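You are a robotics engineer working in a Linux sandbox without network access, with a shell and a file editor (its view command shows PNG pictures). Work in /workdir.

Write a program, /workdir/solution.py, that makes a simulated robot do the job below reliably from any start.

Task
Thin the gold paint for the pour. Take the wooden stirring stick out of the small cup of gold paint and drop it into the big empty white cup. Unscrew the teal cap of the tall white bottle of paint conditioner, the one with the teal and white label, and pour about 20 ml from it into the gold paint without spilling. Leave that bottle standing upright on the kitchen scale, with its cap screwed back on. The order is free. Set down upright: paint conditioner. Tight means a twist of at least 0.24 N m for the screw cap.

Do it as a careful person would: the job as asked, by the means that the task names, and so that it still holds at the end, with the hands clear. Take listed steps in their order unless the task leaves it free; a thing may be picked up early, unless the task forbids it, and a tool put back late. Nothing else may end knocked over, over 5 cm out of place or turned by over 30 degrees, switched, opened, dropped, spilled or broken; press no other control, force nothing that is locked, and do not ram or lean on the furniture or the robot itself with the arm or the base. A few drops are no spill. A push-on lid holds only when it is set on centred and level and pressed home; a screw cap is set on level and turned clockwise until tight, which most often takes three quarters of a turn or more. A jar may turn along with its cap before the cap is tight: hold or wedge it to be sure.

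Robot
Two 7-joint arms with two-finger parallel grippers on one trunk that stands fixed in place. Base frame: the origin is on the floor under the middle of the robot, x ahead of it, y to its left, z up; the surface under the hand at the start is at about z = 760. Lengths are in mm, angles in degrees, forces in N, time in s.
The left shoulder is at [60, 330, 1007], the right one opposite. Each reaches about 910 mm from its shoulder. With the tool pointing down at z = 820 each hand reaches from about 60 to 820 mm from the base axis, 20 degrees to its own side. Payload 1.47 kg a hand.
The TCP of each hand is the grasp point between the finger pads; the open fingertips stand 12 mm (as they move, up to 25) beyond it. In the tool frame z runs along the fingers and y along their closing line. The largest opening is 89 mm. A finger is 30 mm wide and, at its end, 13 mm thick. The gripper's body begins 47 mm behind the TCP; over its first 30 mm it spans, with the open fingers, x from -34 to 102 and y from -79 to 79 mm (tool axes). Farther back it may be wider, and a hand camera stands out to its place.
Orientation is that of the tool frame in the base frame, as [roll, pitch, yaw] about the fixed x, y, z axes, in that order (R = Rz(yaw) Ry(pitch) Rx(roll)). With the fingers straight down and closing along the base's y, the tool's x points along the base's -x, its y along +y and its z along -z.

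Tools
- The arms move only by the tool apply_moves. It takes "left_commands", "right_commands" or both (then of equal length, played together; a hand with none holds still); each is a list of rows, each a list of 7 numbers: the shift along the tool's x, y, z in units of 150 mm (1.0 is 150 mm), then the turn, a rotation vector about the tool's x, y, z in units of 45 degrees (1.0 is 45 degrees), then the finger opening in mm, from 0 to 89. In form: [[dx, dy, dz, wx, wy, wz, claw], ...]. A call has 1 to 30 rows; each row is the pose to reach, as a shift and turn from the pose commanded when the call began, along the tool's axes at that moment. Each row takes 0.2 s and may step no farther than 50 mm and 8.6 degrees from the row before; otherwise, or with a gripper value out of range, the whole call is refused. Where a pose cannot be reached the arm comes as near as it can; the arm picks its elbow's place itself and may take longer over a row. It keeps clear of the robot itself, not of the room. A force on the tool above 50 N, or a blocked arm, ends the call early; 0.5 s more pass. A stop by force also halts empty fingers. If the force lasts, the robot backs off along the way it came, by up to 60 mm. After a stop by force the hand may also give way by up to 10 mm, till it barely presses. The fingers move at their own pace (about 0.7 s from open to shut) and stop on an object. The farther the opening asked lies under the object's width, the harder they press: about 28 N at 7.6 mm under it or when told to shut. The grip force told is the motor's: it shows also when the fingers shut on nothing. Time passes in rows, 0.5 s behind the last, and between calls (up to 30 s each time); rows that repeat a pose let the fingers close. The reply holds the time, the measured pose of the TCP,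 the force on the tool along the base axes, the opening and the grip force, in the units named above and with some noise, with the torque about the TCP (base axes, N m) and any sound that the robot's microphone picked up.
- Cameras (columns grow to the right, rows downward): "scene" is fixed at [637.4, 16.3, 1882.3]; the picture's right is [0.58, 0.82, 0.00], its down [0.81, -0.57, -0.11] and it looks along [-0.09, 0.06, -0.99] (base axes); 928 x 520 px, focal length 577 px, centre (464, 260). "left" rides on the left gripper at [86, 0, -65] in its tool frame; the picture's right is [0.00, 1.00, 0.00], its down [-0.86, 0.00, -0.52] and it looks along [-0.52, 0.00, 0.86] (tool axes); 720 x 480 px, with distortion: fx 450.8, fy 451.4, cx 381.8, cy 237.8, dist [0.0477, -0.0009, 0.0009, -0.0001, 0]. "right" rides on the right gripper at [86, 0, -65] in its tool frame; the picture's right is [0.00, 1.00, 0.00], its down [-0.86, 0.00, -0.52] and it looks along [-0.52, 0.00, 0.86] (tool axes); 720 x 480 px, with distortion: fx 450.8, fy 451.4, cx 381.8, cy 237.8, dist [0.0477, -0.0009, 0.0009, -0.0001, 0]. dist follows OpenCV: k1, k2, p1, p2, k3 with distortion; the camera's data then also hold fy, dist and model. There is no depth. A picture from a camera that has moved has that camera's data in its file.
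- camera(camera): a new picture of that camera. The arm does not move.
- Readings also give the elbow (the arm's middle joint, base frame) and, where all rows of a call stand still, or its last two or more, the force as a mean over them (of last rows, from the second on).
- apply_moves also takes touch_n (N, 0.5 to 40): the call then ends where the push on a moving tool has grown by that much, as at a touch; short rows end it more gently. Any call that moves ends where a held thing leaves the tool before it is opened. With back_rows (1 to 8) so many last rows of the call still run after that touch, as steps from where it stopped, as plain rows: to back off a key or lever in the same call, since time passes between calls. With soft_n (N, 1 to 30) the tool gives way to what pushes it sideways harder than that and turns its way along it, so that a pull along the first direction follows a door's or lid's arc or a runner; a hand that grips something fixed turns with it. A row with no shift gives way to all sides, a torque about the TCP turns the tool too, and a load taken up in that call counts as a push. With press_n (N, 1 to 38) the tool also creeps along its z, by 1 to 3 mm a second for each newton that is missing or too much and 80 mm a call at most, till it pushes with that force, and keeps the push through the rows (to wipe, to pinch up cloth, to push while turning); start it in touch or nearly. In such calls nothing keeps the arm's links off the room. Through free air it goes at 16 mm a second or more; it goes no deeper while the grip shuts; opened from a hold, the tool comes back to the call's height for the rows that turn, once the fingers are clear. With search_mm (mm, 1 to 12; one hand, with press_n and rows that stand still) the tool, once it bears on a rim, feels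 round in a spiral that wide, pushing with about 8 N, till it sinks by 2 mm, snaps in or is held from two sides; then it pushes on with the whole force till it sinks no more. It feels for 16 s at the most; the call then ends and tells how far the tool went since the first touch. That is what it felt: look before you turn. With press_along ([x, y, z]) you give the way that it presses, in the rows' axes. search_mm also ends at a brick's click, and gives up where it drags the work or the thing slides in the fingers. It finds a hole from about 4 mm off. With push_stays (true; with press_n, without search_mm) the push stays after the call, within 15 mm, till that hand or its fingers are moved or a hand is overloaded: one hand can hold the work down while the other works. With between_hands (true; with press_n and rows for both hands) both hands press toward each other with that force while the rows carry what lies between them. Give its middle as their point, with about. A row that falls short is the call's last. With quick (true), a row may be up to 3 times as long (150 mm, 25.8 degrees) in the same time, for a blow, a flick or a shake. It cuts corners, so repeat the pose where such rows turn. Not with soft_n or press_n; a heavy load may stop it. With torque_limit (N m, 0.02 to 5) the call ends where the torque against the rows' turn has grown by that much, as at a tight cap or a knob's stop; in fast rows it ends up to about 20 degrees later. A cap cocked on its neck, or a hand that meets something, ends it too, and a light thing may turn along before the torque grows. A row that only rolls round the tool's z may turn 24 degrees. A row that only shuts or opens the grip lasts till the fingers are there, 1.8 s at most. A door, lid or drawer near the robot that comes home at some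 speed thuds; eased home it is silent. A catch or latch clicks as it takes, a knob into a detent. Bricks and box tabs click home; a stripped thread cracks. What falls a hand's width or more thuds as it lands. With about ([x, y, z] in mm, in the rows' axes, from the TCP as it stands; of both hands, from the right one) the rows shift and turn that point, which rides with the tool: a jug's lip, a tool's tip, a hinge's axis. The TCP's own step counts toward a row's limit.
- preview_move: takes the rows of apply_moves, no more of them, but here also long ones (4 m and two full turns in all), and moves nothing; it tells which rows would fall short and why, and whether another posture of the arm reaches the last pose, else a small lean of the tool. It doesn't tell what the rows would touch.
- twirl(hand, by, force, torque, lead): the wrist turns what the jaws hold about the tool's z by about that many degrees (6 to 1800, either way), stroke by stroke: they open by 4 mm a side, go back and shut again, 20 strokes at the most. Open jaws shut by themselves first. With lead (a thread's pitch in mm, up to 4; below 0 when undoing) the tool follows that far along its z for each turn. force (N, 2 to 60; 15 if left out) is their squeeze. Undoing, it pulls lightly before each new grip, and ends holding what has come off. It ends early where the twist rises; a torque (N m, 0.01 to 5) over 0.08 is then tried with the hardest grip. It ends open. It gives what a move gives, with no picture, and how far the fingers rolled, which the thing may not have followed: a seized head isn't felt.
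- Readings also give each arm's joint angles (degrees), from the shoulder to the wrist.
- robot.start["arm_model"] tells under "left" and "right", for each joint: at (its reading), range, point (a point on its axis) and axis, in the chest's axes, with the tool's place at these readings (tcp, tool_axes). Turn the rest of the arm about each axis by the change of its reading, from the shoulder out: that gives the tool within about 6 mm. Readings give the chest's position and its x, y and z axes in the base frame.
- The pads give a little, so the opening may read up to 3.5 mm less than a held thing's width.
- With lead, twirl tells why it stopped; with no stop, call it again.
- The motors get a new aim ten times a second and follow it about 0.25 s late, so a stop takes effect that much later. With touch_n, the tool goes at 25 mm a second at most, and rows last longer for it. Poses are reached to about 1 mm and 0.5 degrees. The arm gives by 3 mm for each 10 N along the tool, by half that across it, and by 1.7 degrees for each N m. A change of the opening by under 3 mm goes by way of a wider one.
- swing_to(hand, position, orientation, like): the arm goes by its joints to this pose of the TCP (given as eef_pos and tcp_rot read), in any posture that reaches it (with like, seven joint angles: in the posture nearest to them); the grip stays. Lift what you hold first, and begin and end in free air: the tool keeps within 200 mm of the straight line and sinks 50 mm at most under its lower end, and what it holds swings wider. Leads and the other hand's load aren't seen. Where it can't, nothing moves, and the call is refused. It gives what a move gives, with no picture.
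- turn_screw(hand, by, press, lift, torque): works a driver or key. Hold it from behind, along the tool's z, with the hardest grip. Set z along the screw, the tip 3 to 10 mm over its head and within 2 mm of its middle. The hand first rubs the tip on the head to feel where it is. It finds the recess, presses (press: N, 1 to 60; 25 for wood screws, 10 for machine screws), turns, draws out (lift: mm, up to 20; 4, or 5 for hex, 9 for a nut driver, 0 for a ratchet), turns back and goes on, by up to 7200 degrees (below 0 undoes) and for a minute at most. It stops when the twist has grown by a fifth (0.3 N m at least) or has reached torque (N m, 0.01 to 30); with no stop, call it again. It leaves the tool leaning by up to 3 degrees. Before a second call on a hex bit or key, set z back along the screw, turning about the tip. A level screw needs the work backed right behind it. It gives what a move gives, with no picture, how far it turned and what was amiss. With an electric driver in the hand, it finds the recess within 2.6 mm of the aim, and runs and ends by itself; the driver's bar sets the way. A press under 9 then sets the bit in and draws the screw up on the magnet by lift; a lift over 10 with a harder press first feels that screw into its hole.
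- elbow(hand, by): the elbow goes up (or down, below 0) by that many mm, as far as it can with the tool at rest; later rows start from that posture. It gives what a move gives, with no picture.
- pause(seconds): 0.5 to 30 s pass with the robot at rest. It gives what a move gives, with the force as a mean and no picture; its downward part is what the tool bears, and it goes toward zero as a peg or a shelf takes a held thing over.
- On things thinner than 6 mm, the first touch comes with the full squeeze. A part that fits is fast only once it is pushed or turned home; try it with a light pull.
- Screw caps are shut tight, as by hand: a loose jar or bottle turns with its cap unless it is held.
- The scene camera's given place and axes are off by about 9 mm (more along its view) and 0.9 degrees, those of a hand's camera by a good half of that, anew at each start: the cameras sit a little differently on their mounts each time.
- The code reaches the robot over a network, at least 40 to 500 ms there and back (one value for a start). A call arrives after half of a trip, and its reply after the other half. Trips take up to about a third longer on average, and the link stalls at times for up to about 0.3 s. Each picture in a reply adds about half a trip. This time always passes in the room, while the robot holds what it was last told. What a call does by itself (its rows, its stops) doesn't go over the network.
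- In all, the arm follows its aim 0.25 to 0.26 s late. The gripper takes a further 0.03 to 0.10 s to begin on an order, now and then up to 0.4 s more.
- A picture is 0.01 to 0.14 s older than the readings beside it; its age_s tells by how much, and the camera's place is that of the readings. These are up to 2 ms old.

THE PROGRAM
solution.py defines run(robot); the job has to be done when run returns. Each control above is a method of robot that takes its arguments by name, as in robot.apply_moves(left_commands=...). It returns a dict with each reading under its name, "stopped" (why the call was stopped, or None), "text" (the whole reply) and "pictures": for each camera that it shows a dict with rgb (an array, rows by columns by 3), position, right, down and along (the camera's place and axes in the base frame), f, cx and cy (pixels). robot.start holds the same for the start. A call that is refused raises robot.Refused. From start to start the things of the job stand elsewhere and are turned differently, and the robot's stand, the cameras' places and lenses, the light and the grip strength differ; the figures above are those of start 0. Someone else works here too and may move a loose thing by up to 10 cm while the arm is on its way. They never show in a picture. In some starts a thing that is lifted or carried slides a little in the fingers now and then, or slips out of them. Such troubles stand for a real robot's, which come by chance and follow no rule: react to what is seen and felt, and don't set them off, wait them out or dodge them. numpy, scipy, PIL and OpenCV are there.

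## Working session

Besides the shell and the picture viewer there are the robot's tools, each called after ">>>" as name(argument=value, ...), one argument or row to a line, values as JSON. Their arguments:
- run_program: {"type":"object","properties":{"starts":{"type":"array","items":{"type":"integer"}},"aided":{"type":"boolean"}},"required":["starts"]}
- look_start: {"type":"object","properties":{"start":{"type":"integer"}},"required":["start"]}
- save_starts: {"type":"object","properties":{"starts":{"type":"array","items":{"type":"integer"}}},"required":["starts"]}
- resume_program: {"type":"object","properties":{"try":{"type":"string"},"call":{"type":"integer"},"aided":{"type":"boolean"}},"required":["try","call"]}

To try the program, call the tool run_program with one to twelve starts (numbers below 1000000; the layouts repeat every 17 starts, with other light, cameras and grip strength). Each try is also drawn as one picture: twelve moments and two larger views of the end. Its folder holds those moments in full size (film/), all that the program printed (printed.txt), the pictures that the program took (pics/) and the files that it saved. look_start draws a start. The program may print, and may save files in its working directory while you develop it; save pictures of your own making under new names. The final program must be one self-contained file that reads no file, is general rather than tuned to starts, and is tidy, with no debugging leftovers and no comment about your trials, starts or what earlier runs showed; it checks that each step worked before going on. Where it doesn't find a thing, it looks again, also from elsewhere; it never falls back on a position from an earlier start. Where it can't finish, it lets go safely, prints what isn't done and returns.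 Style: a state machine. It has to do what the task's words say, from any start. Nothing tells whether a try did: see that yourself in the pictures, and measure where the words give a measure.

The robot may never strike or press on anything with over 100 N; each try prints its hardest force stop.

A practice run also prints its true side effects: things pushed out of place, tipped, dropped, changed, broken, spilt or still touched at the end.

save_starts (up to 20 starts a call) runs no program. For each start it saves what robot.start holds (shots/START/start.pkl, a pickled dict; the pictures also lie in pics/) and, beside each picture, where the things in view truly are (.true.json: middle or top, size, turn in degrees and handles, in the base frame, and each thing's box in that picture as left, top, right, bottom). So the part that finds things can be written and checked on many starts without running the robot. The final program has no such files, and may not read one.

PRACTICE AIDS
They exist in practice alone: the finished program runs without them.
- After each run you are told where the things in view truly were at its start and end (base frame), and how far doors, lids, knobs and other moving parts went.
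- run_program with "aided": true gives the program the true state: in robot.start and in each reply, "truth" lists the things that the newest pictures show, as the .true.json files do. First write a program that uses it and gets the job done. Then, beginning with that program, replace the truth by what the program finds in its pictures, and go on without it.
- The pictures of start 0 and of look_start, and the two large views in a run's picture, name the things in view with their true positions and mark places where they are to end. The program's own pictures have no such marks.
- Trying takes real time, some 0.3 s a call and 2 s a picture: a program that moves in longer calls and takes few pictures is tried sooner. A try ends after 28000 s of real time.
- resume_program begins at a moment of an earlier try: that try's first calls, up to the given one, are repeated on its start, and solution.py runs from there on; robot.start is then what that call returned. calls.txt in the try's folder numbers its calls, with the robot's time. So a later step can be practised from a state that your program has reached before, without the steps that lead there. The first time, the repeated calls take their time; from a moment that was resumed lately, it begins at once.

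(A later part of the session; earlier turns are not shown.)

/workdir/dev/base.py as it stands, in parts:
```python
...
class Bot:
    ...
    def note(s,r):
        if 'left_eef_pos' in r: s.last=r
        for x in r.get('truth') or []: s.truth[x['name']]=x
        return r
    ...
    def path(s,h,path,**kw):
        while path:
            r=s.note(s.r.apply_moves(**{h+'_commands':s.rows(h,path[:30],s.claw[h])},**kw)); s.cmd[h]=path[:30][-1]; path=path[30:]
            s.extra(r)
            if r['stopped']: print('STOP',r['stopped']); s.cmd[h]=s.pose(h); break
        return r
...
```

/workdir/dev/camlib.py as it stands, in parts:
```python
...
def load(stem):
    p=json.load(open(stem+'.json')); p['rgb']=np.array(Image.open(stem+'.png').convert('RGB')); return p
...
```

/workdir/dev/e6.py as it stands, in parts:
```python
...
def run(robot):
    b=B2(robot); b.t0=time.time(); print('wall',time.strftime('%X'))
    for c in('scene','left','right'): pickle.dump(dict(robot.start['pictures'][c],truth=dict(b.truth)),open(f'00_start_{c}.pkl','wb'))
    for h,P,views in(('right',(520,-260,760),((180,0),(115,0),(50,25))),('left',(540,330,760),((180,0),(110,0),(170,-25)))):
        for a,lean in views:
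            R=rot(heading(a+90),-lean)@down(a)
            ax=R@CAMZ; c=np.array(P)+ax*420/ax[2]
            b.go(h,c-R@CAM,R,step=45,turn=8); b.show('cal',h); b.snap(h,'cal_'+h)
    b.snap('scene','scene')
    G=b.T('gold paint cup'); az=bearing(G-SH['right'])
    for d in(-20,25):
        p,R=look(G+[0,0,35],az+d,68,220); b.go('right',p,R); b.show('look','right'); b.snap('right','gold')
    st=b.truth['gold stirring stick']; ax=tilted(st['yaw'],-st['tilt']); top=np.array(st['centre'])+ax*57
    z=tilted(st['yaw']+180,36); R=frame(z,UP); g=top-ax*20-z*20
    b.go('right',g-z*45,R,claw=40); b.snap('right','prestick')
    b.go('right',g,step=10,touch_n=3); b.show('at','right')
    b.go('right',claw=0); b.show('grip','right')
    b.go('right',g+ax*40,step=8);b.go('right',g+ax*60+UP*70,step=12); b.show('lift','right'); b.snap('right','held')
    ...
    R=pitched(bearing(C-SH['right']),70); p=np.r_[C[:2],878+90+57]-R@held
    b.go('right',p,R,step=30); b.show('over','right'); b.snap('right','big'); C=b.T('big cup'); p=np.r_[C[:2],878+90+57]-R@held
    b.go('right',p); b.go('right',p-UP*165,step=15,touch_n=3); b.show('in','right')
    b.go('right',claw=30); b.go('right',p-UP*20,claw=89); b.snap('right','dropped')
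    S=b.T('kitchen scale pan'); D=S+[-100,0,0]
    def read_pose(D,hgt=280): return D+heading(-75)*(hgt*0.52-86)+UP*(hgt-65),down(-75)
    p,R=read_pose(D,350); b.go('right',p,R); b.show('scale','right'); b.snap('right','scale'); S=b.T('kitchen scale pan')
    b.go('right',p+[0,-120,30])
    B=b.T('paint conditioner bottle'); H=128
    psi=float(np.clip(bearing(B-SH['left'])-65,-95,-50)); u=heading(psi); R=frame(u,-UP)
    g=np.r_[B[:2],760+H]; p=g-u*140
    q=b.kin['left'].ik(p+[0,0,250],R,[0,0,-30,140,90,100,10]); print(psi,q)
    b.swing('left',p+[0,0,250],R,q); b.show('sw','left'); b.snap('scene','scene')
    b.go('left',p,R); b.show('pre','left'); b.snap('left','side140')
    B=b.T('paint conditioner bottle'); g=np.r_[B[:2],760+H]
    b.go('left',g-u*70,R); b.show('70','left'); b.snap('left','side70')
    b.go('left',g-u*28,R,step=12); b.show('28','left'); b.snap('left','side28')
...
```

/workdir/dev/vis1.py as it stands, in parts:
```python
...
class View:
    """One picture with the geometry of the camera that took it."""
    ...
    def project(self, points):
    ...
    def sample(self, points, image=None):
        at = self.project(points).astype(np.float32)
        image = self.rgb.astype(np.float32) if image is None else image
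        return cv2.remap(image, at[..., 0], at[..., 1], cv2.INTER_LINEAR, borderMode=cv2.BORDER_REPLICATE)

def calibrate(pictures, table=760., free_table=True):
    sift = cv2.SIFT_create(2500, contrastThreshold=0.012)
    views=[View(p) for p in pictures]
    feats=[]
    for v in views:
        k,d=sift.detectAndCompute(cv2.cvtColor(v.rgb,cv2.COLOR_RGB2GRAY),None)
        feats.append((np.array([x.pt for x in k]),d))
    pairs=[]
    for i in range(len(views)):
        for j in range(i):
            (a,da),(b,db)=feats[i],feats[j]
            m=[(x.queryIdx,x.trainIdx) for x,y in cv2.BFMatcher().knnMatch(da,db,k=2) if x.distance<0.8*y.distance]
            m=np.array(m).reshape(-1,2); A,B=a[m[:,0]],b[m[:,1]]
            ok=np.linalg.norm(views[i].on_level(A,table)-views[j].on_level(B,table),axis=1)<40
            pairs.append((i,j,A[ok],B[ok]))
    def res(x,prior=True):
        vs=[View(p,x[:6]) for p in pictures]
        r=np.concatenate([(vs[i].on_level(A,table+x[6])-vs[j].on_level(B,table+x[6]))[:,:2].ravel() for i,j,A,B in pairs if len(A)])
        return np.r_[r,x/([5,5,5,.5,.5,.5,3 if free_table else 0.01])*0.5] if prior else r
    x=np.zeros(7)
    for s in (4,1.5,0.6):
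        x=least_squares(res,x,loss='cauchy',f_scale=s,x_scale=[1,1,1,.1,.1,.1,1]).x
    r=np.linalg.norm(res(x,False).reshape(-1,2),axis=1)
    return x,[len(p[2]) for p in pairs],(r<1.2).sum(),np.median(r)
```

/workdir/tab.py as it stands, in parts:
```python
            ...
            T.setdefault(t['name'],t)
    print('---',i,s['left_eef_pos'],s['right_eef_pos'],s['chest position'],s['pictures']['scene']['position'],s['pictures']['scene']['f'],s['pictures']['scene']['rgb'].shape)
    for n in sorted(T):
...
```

View /tmp/a.png

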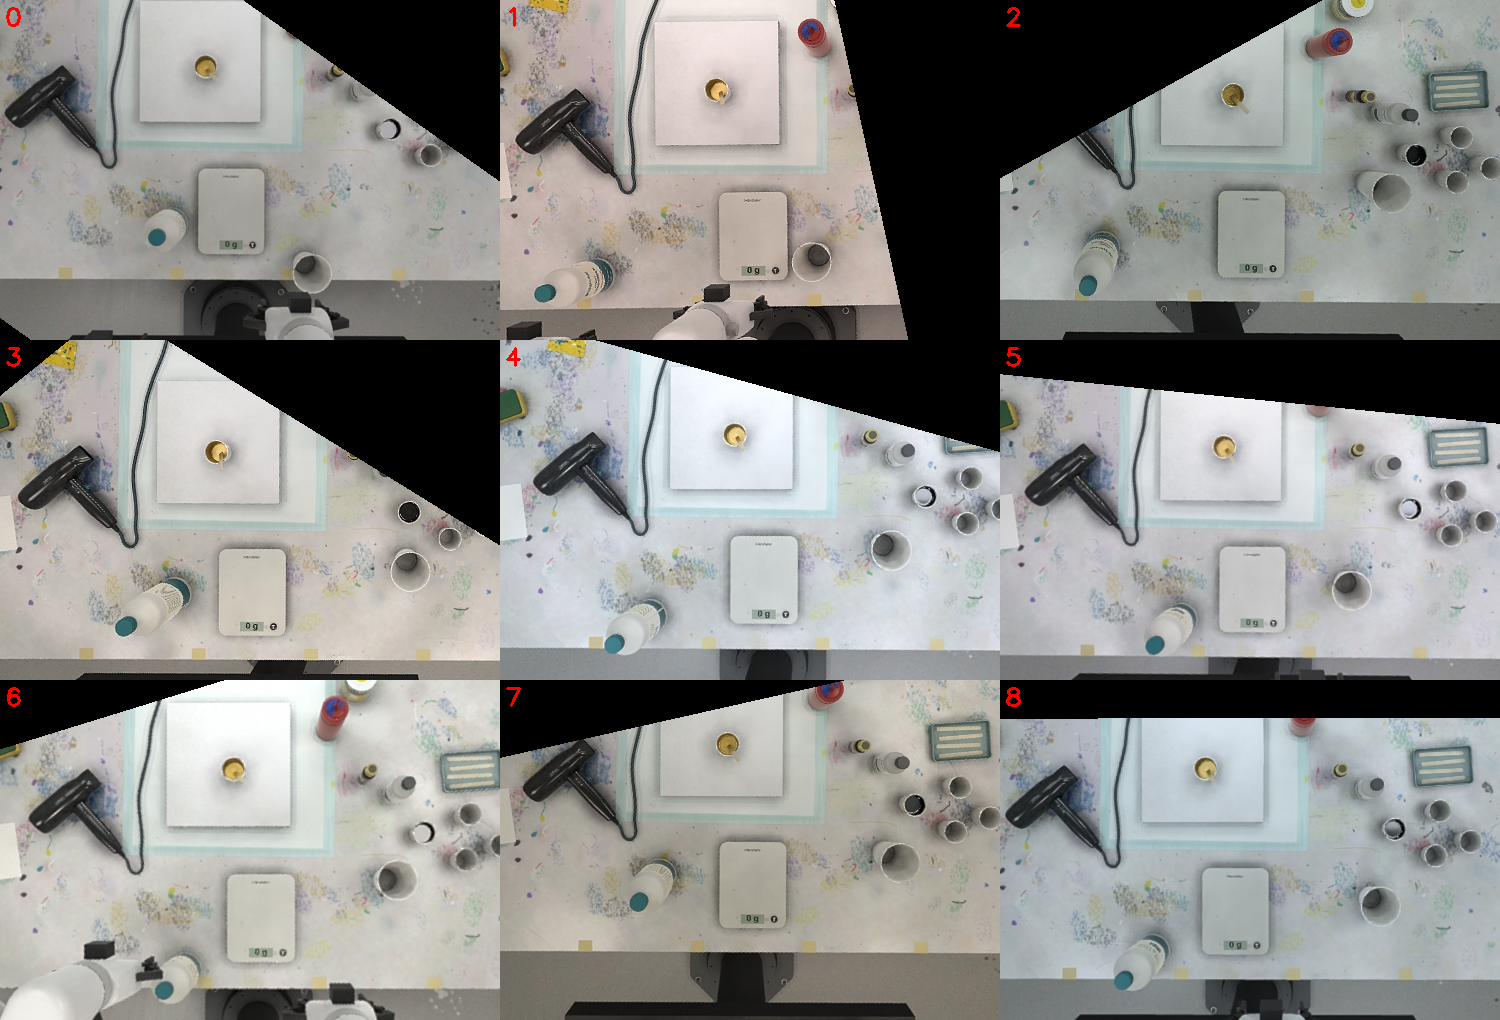

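View /tmp/b.png

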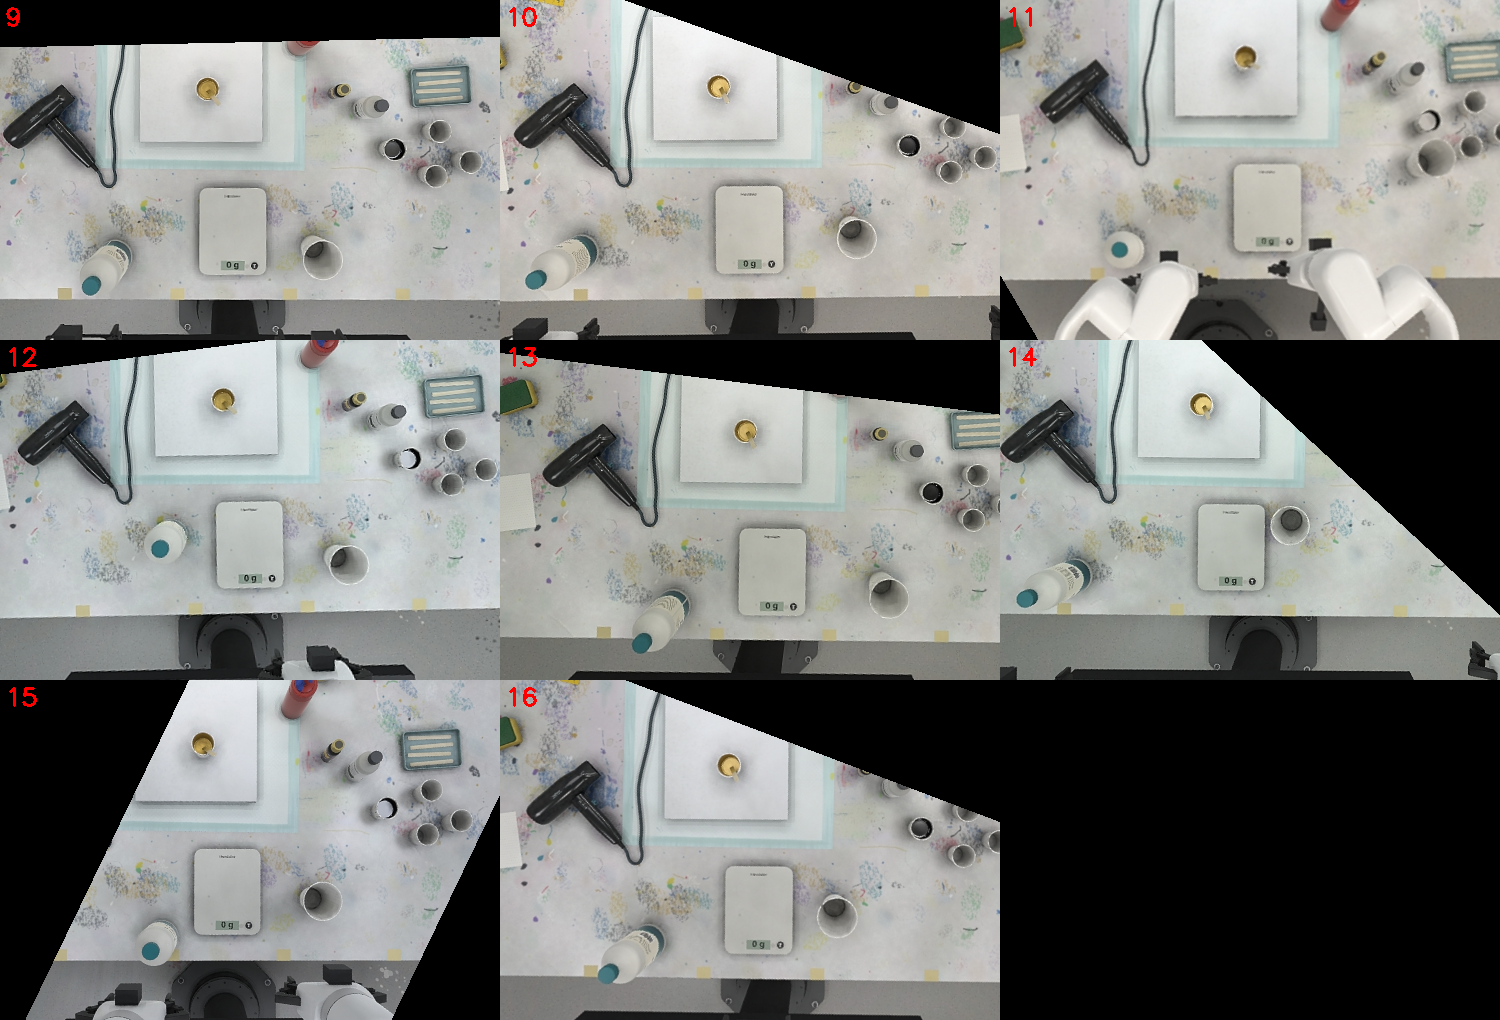

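```bash
cd /workdir/dev; cat > pm.py <<'E'
import sys,pickle,cv2,numpy as np,os
# pm.py out cols scale pkls
out,cols,sc=sys.argv[1],int(sys.argv[2]),float(sys.argv[3])
ims=[]
for f in sys.argv[4:]:
    im=np.ascontiguousarray(pickle.load(open(f,'rb'))['rgb']) if f.endswith('pkl') else cv2.imread(f)[...,::-1]
    im=cv2.resize(im,(int(720*sc),int(480*sc)),interpolation=cv2.INTER_AREA).copy()
    cv2.putText(im,os.path.basename(f)[:-4],(3,14),0,0.5,(255,0,0),1); ims.append(im)
while len(ims)%cols: ims.append(ims[0]*0)
cv2.imwrite(out,np.vstack([np.hstack(ims[i:i+cols]) for i in range(0,len(ims),cols)])[...,::-1])
E
R=../runs/008_start14; python3 pm.py /tmp/a.png 3 0.72 $R/0[89]_* $R/1[0-4]_* $R/1[678]_* $R/19_* $R/25_*;  python3 pm.py /tmp/b.png 3 0.72 $R/2[6789]_* $R/3[0-4]_*
```

```text
(no output)
```

View /tmp/a.png

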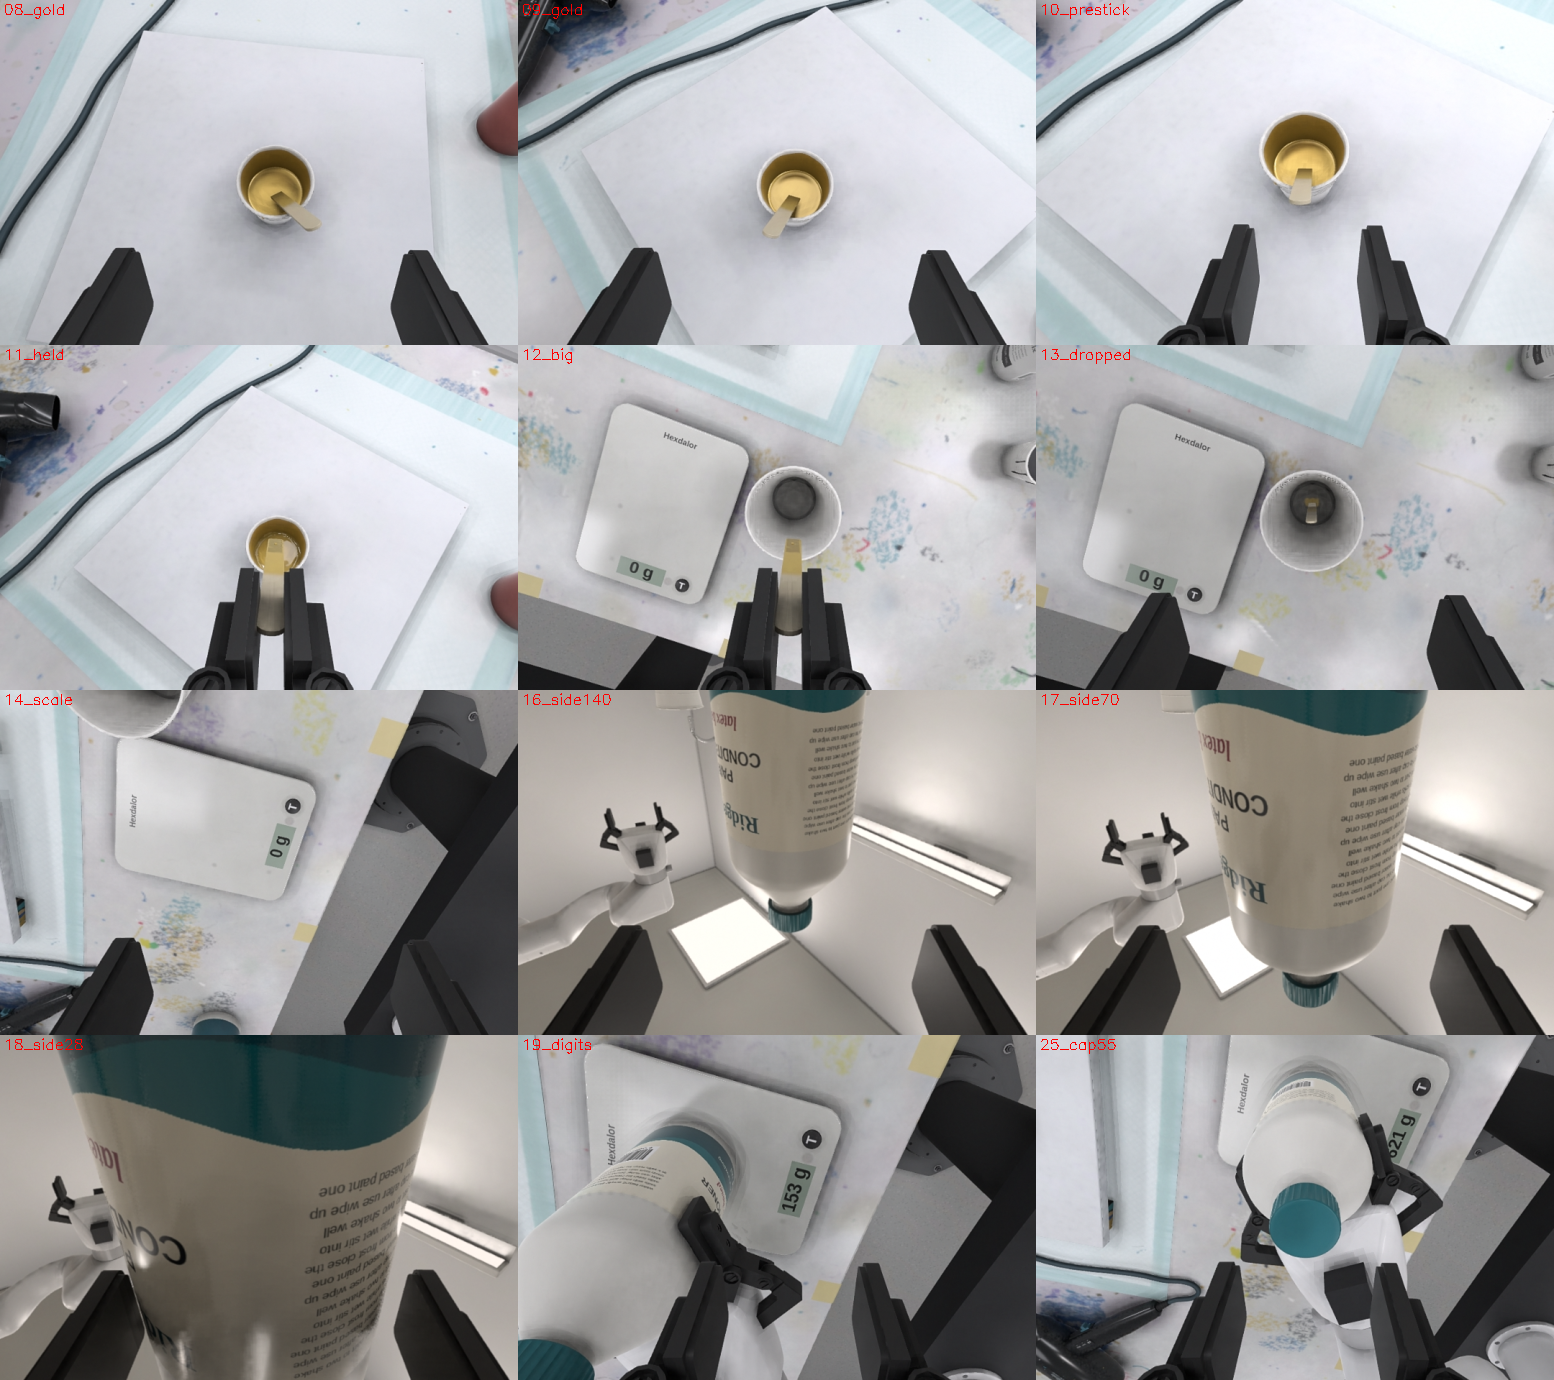

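View /tmp/b.png

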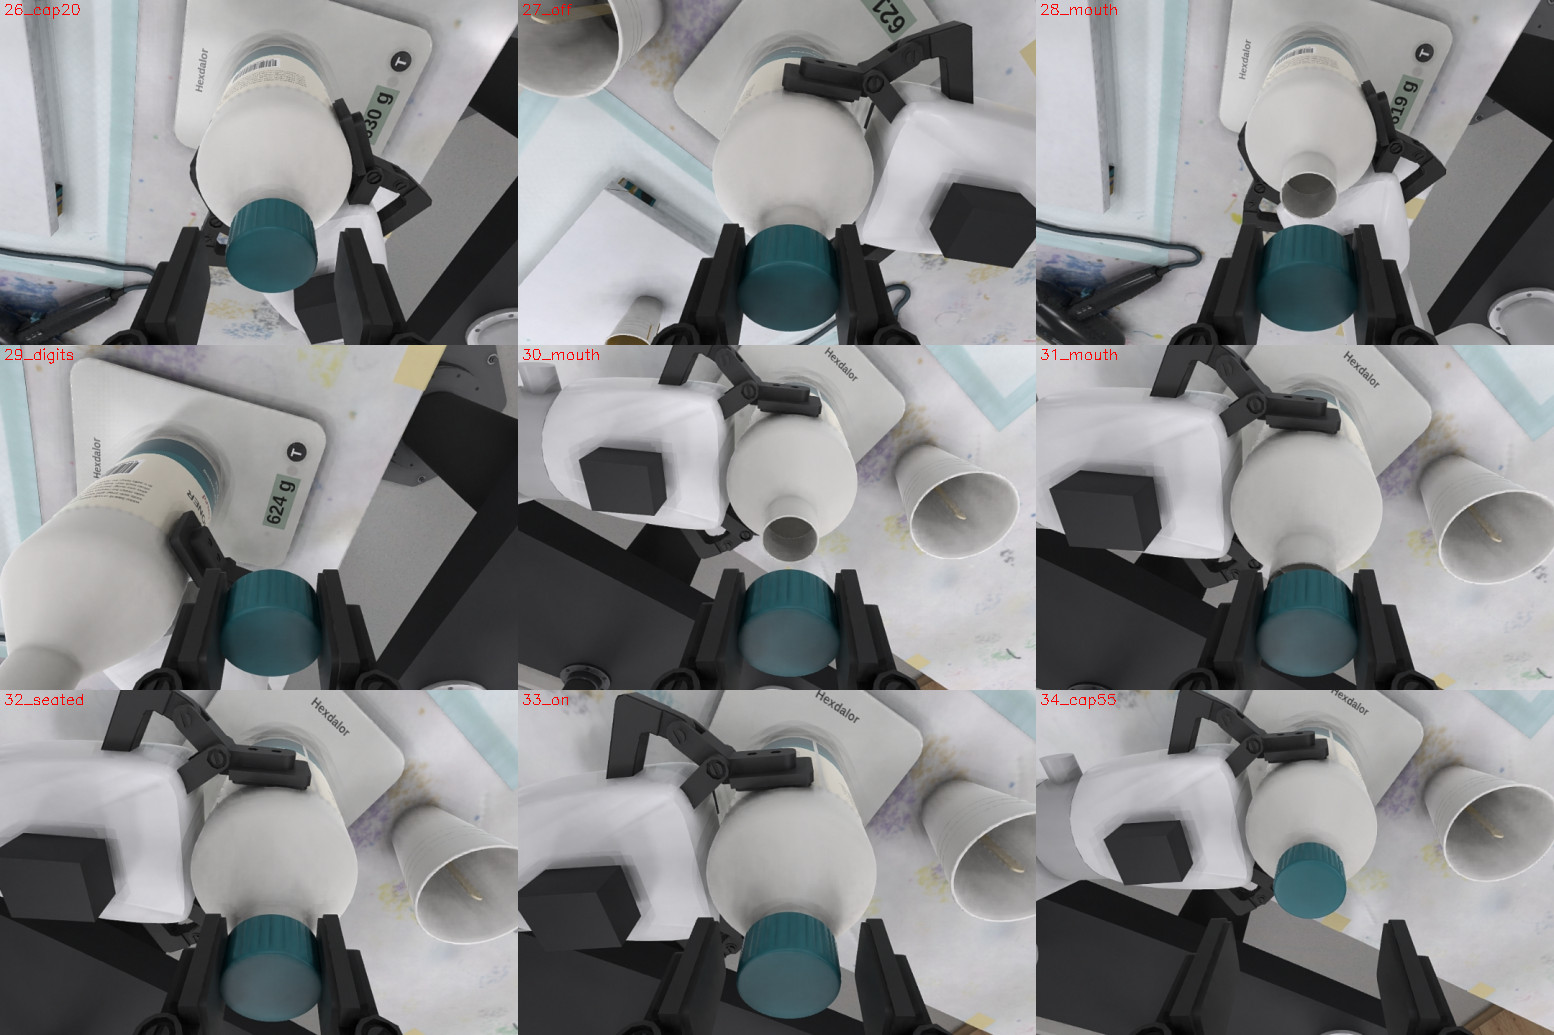

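>>> save_starts(
  starts=[100,101,102,103,104,105,106,107,108,109,110,111,112,113,114,115,116,117,118,119],
)

```text
shots/100: start.pkl, pics/000_scene.true.json, pics/000_right.true.json, pics/000_left.true.json
shots/101: start.pkl, pics/000_scene.true.json, pics/000_right.true.json, pics/000_left.true.json
shots/102: start.pkl, pics/000_scene.true.json, pics/000_right.true.json, pics/000_left.true.json
shots/103: start.pkl, pics/000_scene.true.json, pics/000_right.true.json, pics/000_left.true.json
shots/104: start.pkl, pics/000_scene.true.json, pics/000_right.true.json, pics/000_left.true.json
shots/105: start.pkl, pics/000_scene.true.json, pics/000_right.true.json, pics/000_left.true.json
shots/106: start.pkl, pics/000_scene.true.json, pics/000_right.true.json, pics/000_left.true.json
shots/107: start.pkl, pics/000_scene.true.json, pics/000_right.true.json, pics/000_left.true.json
shots/108: start.pkl, pics/000_scene.true.json, pics/000_right.true.json, pics/000_left.true.json
shots/109: start.pkl, pics/000_scene.true.json, pics/000_right.true.json, pics/000_left.true.json
shots/110: start.pkl, pics/000_scene.true.json, pics/000_right.true.json, pics/000_left.true.json
shots/111: start.pkl, pics/000_scene.true.json, pics/000_right.true.json, pics/000_left.true.json
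shots/112: start.pkl, pics/000_scene.true.json, pics/000_right.true.json, pics/000_left.true.json
shots/113: start.pkl, pics/000_scene.true.json, pics/000_right.true.json, pics/000_left.true.json
shots/114: start.pkl, pics/000_scene.true.json, pics/000_right.true.json, pics/000_left.true.json
shots/115: start.pkl, pics/000_scene.true.json, pics/000_right.true.json, pics/000_left.true.json
shots/116: start.pkl, pics/000_scene.true.json, pics/000_right.true.json, pics/000_left.true.json
shots/117: start.pkl, pics/000_scene.true.json, pics/000_right.true.json, pics/000_left.true.json
shots/118: start.pkl, pics/000_scene.true.json, pics/000_right.true.json, pics/000_left.true.json
shots/119: start.pkl, pics/000_scene.true.json, pics/000_right.true.json, pics/000_left.true.json
```

```bash
cd /workdir/dev; cat > t6.py <<'E'
import pickle,json,numpy as np,cv2,sys
from vis1 import View
ims=[]
for k in range(100,120):
    s=pickle.load(open(f'../shots/{k}/start.pkl','rb')); v=View(s['pictures']['scene'])
    X,Y=np.meshgrid(np.arange(1050,200,-3.3),np.arange(600,-650,-3.3),indexing='ij')
    P=np.stack([X,Y,np.full_like(X,790)],-1)
    im=v.sample(P); at=v.project(P); h,w=v.rgb.shape[:2]
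    im[(at[...,0]<0)|(at[...,0]>w)|(at[...,1]<0)|(at[...,1]>h)]=0
    im=im.astype(np.uint8).copy(); cv2.putText(im,str(k),(5,25),0,0.8,(255,0,0),2); ims.append(im)
    T={x['name']:x.get('centre',x.get('top')) for x in json.load(open(f'../shots/{k}/pics/000_scene.true.json')).get('things')} if isinstance(json.load(open(f'../shots/{k}/pics/000_scene.true.json')),dict) else {x['name']:x.get('centre',x.get('top')) for x in json.load(open(f'../shots/{k}/pics/000_scene.true.json'))}
    print(k,k%17,np.round(v.origin),v.focal[0],s['left_eef_pos'],s['right_eef_pos'],T.get('big cup'),T.get('paint conditioner bottle'),T.get('gold paint cup'))
cv2.imwrite('/tmp/a.png',np.vstack([np.hstack(ims[i:i+4]) for i in range(0,20,4)])[...,::-1])
E
python3 t6.py
```

```text
100 15 [ 691.  -80. 1827.] 519.6 [351.9, 171.7, 1135.8] [380.1, -94.0, 1128.9] [502.0, -198.0, 819.0] [403.0, 189.0, 869.0] [874.0, 82.0, 829.0]
101 16 [ 680.   96. 1828.] 551.9 [331.2, 208.9, 1203.7] [371.4, -124.3, 1151.2] [480.0, -220.0, 819.0] [386.0, 250.0, 869.0] [824.0, 32.0, 829.0]
102 0 [ 759. -129. 1848.] 596.3 [353.2, 168.9, 1180.2] [365.3, -141.1, 1177.0] [385.0, -171.0, 819.0] [485.0, 176.0, 869.0] [874.0, 82.0, 829.0]
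103 1 [ 578.  242. 1889.] 705.0 [311.5, 237.3, 1187.3] [384.2, -77.1, 1184.2] [419.0, -191.0, 819.0] [375.0, 363.0, 869.0] [824.0, 32.0, 829.0]
104 2 [ 762.  246. 1827.] 540.4 [341.4, 191.5, 1204.4] [372.1, -122.3, 1190.9] [601.0, -331.0, 819.0] [429.0, 348.0, 869.0] [824.0, 32.0, 829.0]
105 3 [ 685. -137. 1853.] 566.9 [341.7, 191.3, 1132.1] [371.2, -124.9, 1144.3] [501.0, -423.0, 819.0] [412.0, 171.0, 869.0] [774.0, 32.0, 829.0]
106 4 [ 506. -257. 1860.] 538.8 [339.4, 195.2, 1198.6] [381.7, -86.8, 1188.6] [557.0, -330.0, 819.0] [375.0, 260.0, 869.0] [824.0, 32.0, 829.0]
107 5 [ 511. -114. 1846.] 522.1 [344.9, 184.9, 1129.1] [358.6, -157.3, 1180.1] [438.0, -271.0, 819.0] [339.0, 156.0, 869.0] [774.0, 32.0, 829.0]
108 6 [ 687.  -81. 1868.] 493.2 [337.0, 199.6, 1178.1] [374.4, -114.9, 1150.3] [566.0, -343.0, 819.0] [339.0, 163.0, 869.0] [824.0, 32.0, 829.0]
109 7 [ 603.  -13. 1854.] 474.8 [345.3, 184.6, 1154.5] [379.2, -98.0, 1166.2] [602.0, -368.0, 819.0] [541.0, 209.0, 869.0] [874.0, 32.0, 829.0]
110 8 [ 709.   16. 1851.] 492.1 [329.6, 211.3, 1193.3] [384.4, -75.7, 1149.6] [503.0, -326.0, 819.0] [367.0, 233.0, 869.0] [824.0, 82.0, 829.0]
111 9 [ 443.  316. 1864.] 539.7 [301.9, 249.6, 1198.5] [381.7, -88.0, 1190.6] [428.0, -185.0, 819.0] [403.0, 320.0, 869.0] [824.0, 82.0, 829.0]
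112 10 [ 867.  106. 1877.] 523.4 [323.7, 220.3, 1155.3] [408.8, -526.9, 1117.2] [470.0, -286.0, 819.0] [417.0, 395.0, 869.0] [824.0, 32.0, 829.0]
113 11 [ 479.  -28. 1957.] 394.9 [336.8, 199.6, 1129.0] [356.3, -162.6, 1175.2] [628.0, -464.0, 819.0] [415.0, 273.0, 869.0] [874.0, -18.0, 829.0]
114 12 [ 463.  -96. 1856.] 494.2 [340.3, 193.5, 1128.2] [356.5, -161.6, 1215.5] [484.0, -251.0, 819.0] [545.0, 171.0, 869.0] [874.0, 32.0, 829.0]
115 13 [ 616. -290. 1860.] 561.4 [359.4, 155.6, 1152.1] [372.2, -122.3, 1202.5] [442.0, -358.0, 819.0] [378.0, 172.0, 869.0] [824.0, -18.0, 829.0]
116 14 [ 814.  215. 1808.] 569.0 [337.3, 317.0, 1168.4] [528.8, -75.0, 1117.3] [590.0, -133.0, 819.0] [443.0, 420.0, 869.0] [874.0, 82.0, 829.0]
117 15 [ 645.  -99. 1832.] 487.4 [340.5, 193.4, 1174.7] [385.2, -70.7, 1190.1] [502.0, -198.0, 819.0] [403.0, 189.0, 869.0] [874.0, 82.0, 829.0]
118 16 [ 528.  370. 2149.] 714.3 [351.8, 171.6, 1146.4] [369.2, -130.3, 1146.2] [480.0, -220.0, 819.0] [386.0, 250.0, 869.0] [824.0, 32.0, 829.0]
119 0 [ 474. -232. 1861.] 714.3 [343.0, 188.9, 1214.7] [385.3, -69.8, 1151.1] [385.0, -171.0, 819.0] [485.0, 176.0, 869.0] [874.0, 82.0, 829.0]
```

View /tmp/a.png

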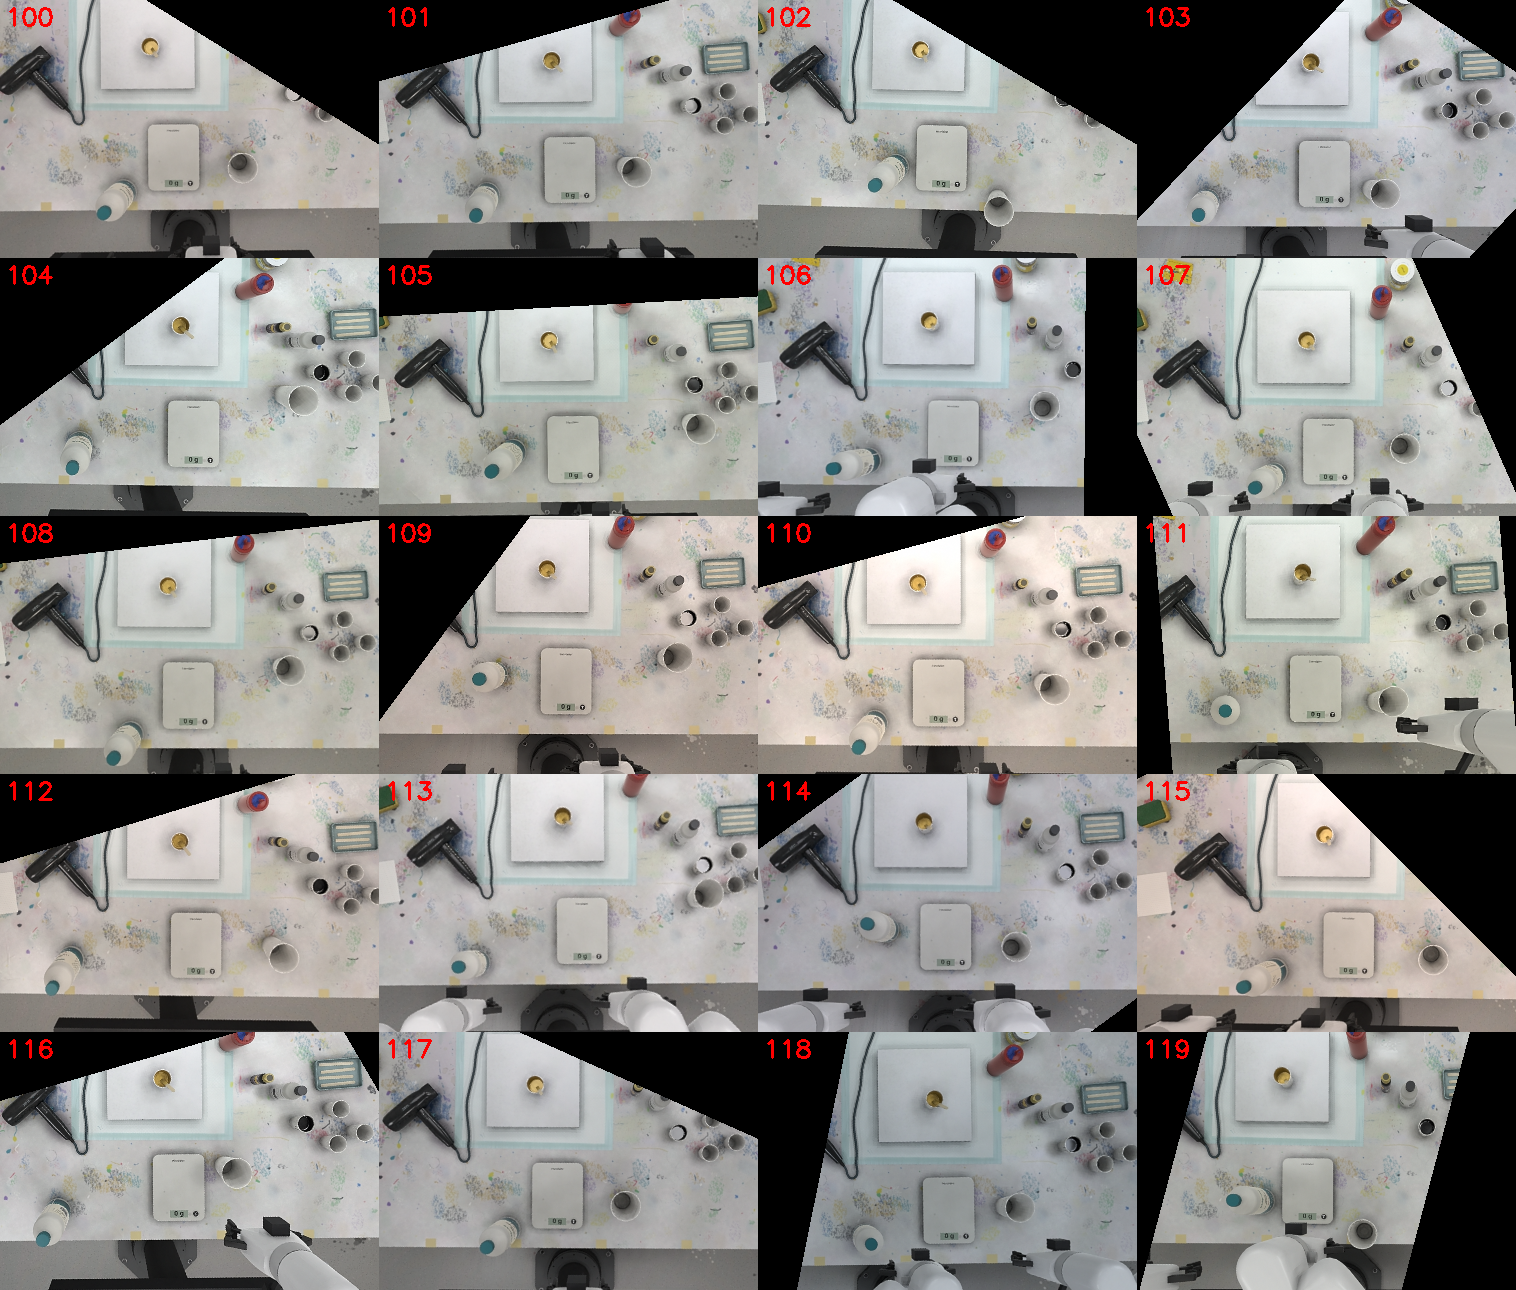

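```bash
cd /workdir/dev; ls ../runs/007_start0/pics | grep png | tr '\n' ' '; python3 - <<'E'
import cv2,glob,numpy as np
fs=[f for f in sorted(glob.glob('../runs/007_start0/pics/*_right.png'))][-26:-1]
ims=[]
for f in fs[:24]:
    im=cv2.imread(f)[40:300,230:490].copy(); cv2.putText(im,f[-13:-10],(3,14),0,0.5,(0,0,255),1); ims.append(im)
cv2.imwrite('/tmp/a.png',np.vstack([np.hstack(ims[i:i+6]) for i in range(0,24,6)]))
E
cut -c1-200 ../runs/007_start0/printed.txt | tail -60
```

```text
095_right.png 097_right.png 099_right.png 102_right.png 104_right.png 106_right.png 108_right.png 110_right.png 112_right.png 115_right.png 117_right.png 119_right.png 128_right.png r t 143.7 [832.5, 20.0, 918.0] err [-1.11 -1.32  0.42] [ 0.14  0.2  -0.15] F [0.5, -0.9, 0.6] None T [-0.06, 0.0, -0.01] op 34.7 27.5 q [  16   60    8   56   79   28 -100]
83 t 145.1 [883.3, 178.5, 896.6] err [0.6  0.07 1.14] [ 0.1  -0.01  0.2 ] F [-0.4, 0.3, -5.5] None T [-0.19, 0.02, 0.01] op 82.6 28.1 q [ -22   73   55   72  175   41 -131]
83.5 t 146.4 [883.4, 178.6, 896.8] err [0.7  0.2  0.51] [ 0.3  -0.03  0.2 ] F [0.3, -0.1, -6.5] None T [-0.25, 0.01, -0.02] op 82.6 27.3 q [ -22   73   55   72  176   41 -132]
84 t 147.6 [883.4, 178.6, 897.6] err [0.71 0.23 0.48] [0.12 0.19 0.18] F [0.2, 0.2, -6.5] None T [-0.21, 0.04, 0.0] op 82.6 27.7 q [ -22   73   55   72  176   41 -132]
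84.5 t 149.0 [883.7, 178.5, 899.8] err [1.01 0.17 1.85] [ 0.3  -0.03  0.2 ] F [0.3, 0.4, -6.0] None T [-0.23, 0.02, 0.0] op 82.6 27.9 q [ -23   73   56   72  175   41 -134]
85 t 150.2 [883.4, 178.6, 898.8] err [0.71 0.32 0.03] [ 0.6  -0.05  0.2 ] F [0.3, 0.4, -6.0] None T [-0.2, 0.01, 0.01] op 82.6 28.5 q [ -23   73   55   72  175   41 -134]
85.5 t 151.5 [882.7, 179.1, 899.9] err [0.02 0.87 0.3 ] [ 0.1  -0.01  0.2 ] F [-0.3, 0.9, -5.7] None T [-0.22, -0.01, -0.02] op 82.6 28.0 q [ -23   73   56   73  176   41 -134]
86 t 152.7 [882.9, 179.2, 900.4] err [ 0.22  1.03 -0.02] [ 0.4  -0.03  0.2 ] F [-0.3, -0.5, -6.9] None T [-0.27, 0.0, 0.01] op 82.6 27.7 q [ -23   74   57   73  175   41 -136]
78 t 157.5 [882.5, 178.2, 887.9] err [-0.19 -0.08  0.71] [ 0.27 -0.32  0.16] F [0.4, 0.2, -4.5] None T [-0.22, 0.02, -0.01] op 82.6 27.9 q [ -24   77   58   72  173   41 -129]
   >> stopped in row 3 (left hand): the force on the tool changed by as much as was asked; the commanded pose now lies on the row's line, as far along as the tool got
STOP stopped in row 3 (left hand): the force on the tool changed by as much as was asked; the commanded pose now lies on the row's line, as far along as the tool gotTraceback (most recent call last):
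  File "<stdin>", line 6, in <module>
    return _nx.concatenate(arrs, 1, dtype=dtype, casting=casting)
           ~~~~~~~~~~~~~~~^^^^^^^^^^^^^^^^^^^^^^^^^^^^^^^^^^^^^^^
ValueError: need at least one array to concatenate
```

View /tmp/a.png

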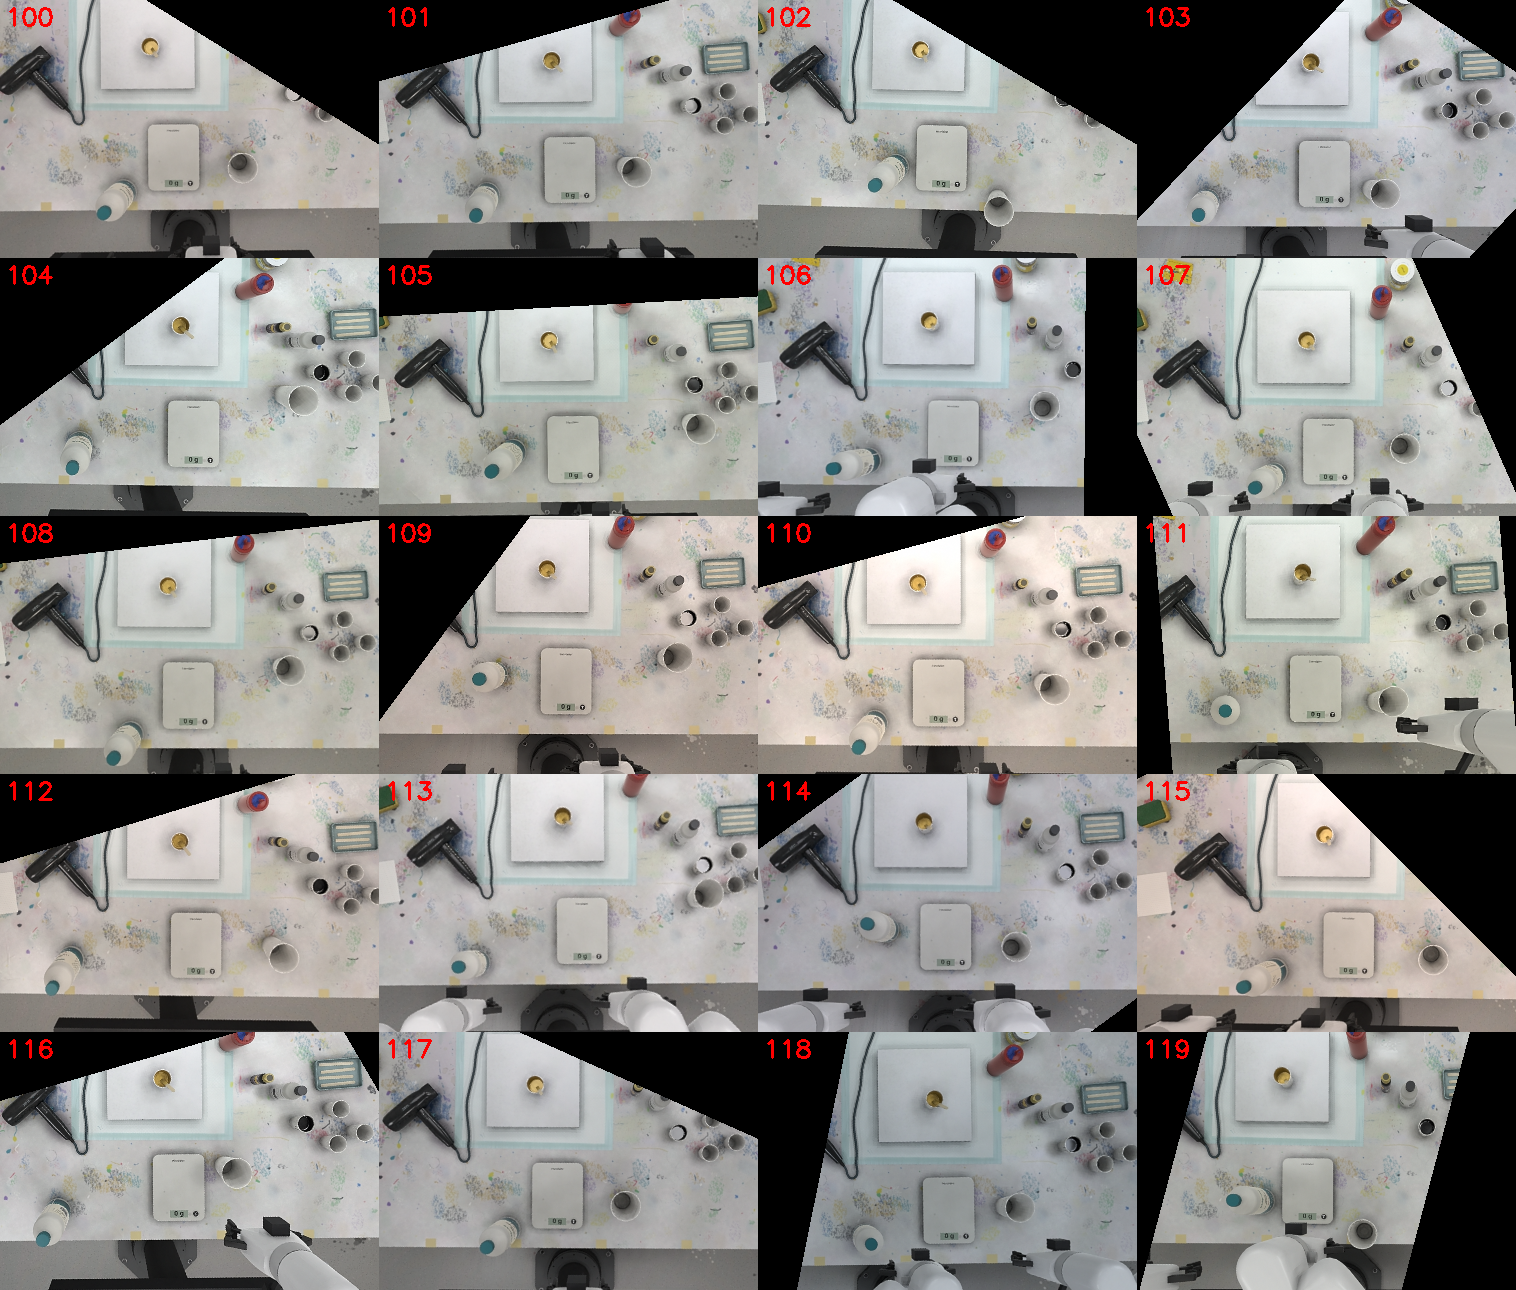

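```bash
cd /workdir/dev; python3 - <<'E'
import cv2,glob,numpy as np
fs=[f for f in sorted(glob.glob('../runs/007_start0/pics/*_right.png'))][:12]
ims=[]
for f in fs:
    im=cv2.resize(cv2.imread(f)[20:300,230:510],None,fx=1.35,fy=1.35); cv2.putText(im,f[-13:-10],(3,14),0,0.5,(0,0,255),1); ims.append(im)
cv2.imwrite('/tmp/a.png',np.vstack([np.hstack(ims[i:i+4]) for i in range(0,12,4)]))
E
cat e5.py; cat ../runs/007_start0/calls.txt | tail -40 | cut -c1-150
```

```text
def run(robot):
    b=Bot(robot)
    G=np.array([874,79,858.]); S=np.array([538,20,778.]); H=125.2
    psi=-5
    lip=G+[0,0,35]+heading(psi+90)*5
    p,R=look(G+[0,0,0],55,60,190,off=5)
    b.go('right',p,R); b.show('r','right'); b.cam('right')
    for t in (83,83.5,84,84.5,85,85.5,86):
        b.go('left',*pour_pose(lip,psi,t,H),turn=1,hold=0); b.show(t,'left'); b.cam('right')
    b.note(robot.pause(seconds=2)); b.cam('right')
    b.go('left',*pour_pose(lip,psi,78,H),turn=4); b.show(78,'left'); b.cam('right')
    b.path('left',[pour_pose(lip+UP*(160-160*t/78)+heading(psi+90)*80*(1-t/78),psi,t,H) for t in np.arange(75,-1,-3)]); b.cam('right')
    R=frame(heading(-50),-UP)
    p,Rr=look(S+[-100,0,0],55,62,300)
    b.go('right',p*[1,1,0]+UP*1060,Rr); b.go('right',p,Rr)
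    b.go('left',S+UP*(H+50),R,step=20,turn=4); b.go('left',S+UP*(H+6),step=10)
    b.go('left',S+UP*(H-6),step=2,touch_n=6); b.go('left',claw=89); b.cam('right')
64 133.4 s camera
65 135.1 s apply_moves
66 135.3 s camera
67 136.7 s apply_moves
68 136.8 s camera
69 138.2 s apply_moves
70 138.4 s camera
71 140.1 s apply_moves
72 140.3 s camera
73 141.9 s apply_moves
74 142.1 s camera
75 143.7 s apply_moves
76 143.9 s camera
77 145.1 s apply_moves
78 145.3 s camera
79 146.4 s apply_moves
80 146.6 s camera
81 147.6 s apply_moves
82 147.8 s camera
83 149.0 s apply_moves
84 149.2 s camera
85 150.2 s apply_moves
86 150.4 s camera
87 151.5 s apply_moves
88 151.7 s camera
89 152.7 s apply_moves
90 152.9 s camera
91 155.7 s pause
92 155.9 s camera
93 157.5 s apply_moves
94 157.8 s camera
95 163.8 s apply_moves
96 164.0 s camera
97 168.1 s apply_moves
98 169.8 s apply_moves
99 174.5 s apply_moves
100 176.4 s apply_moves
101 177.8 s apply_moves
102 179.8 s apply_moves
103 180.0 s camera
```

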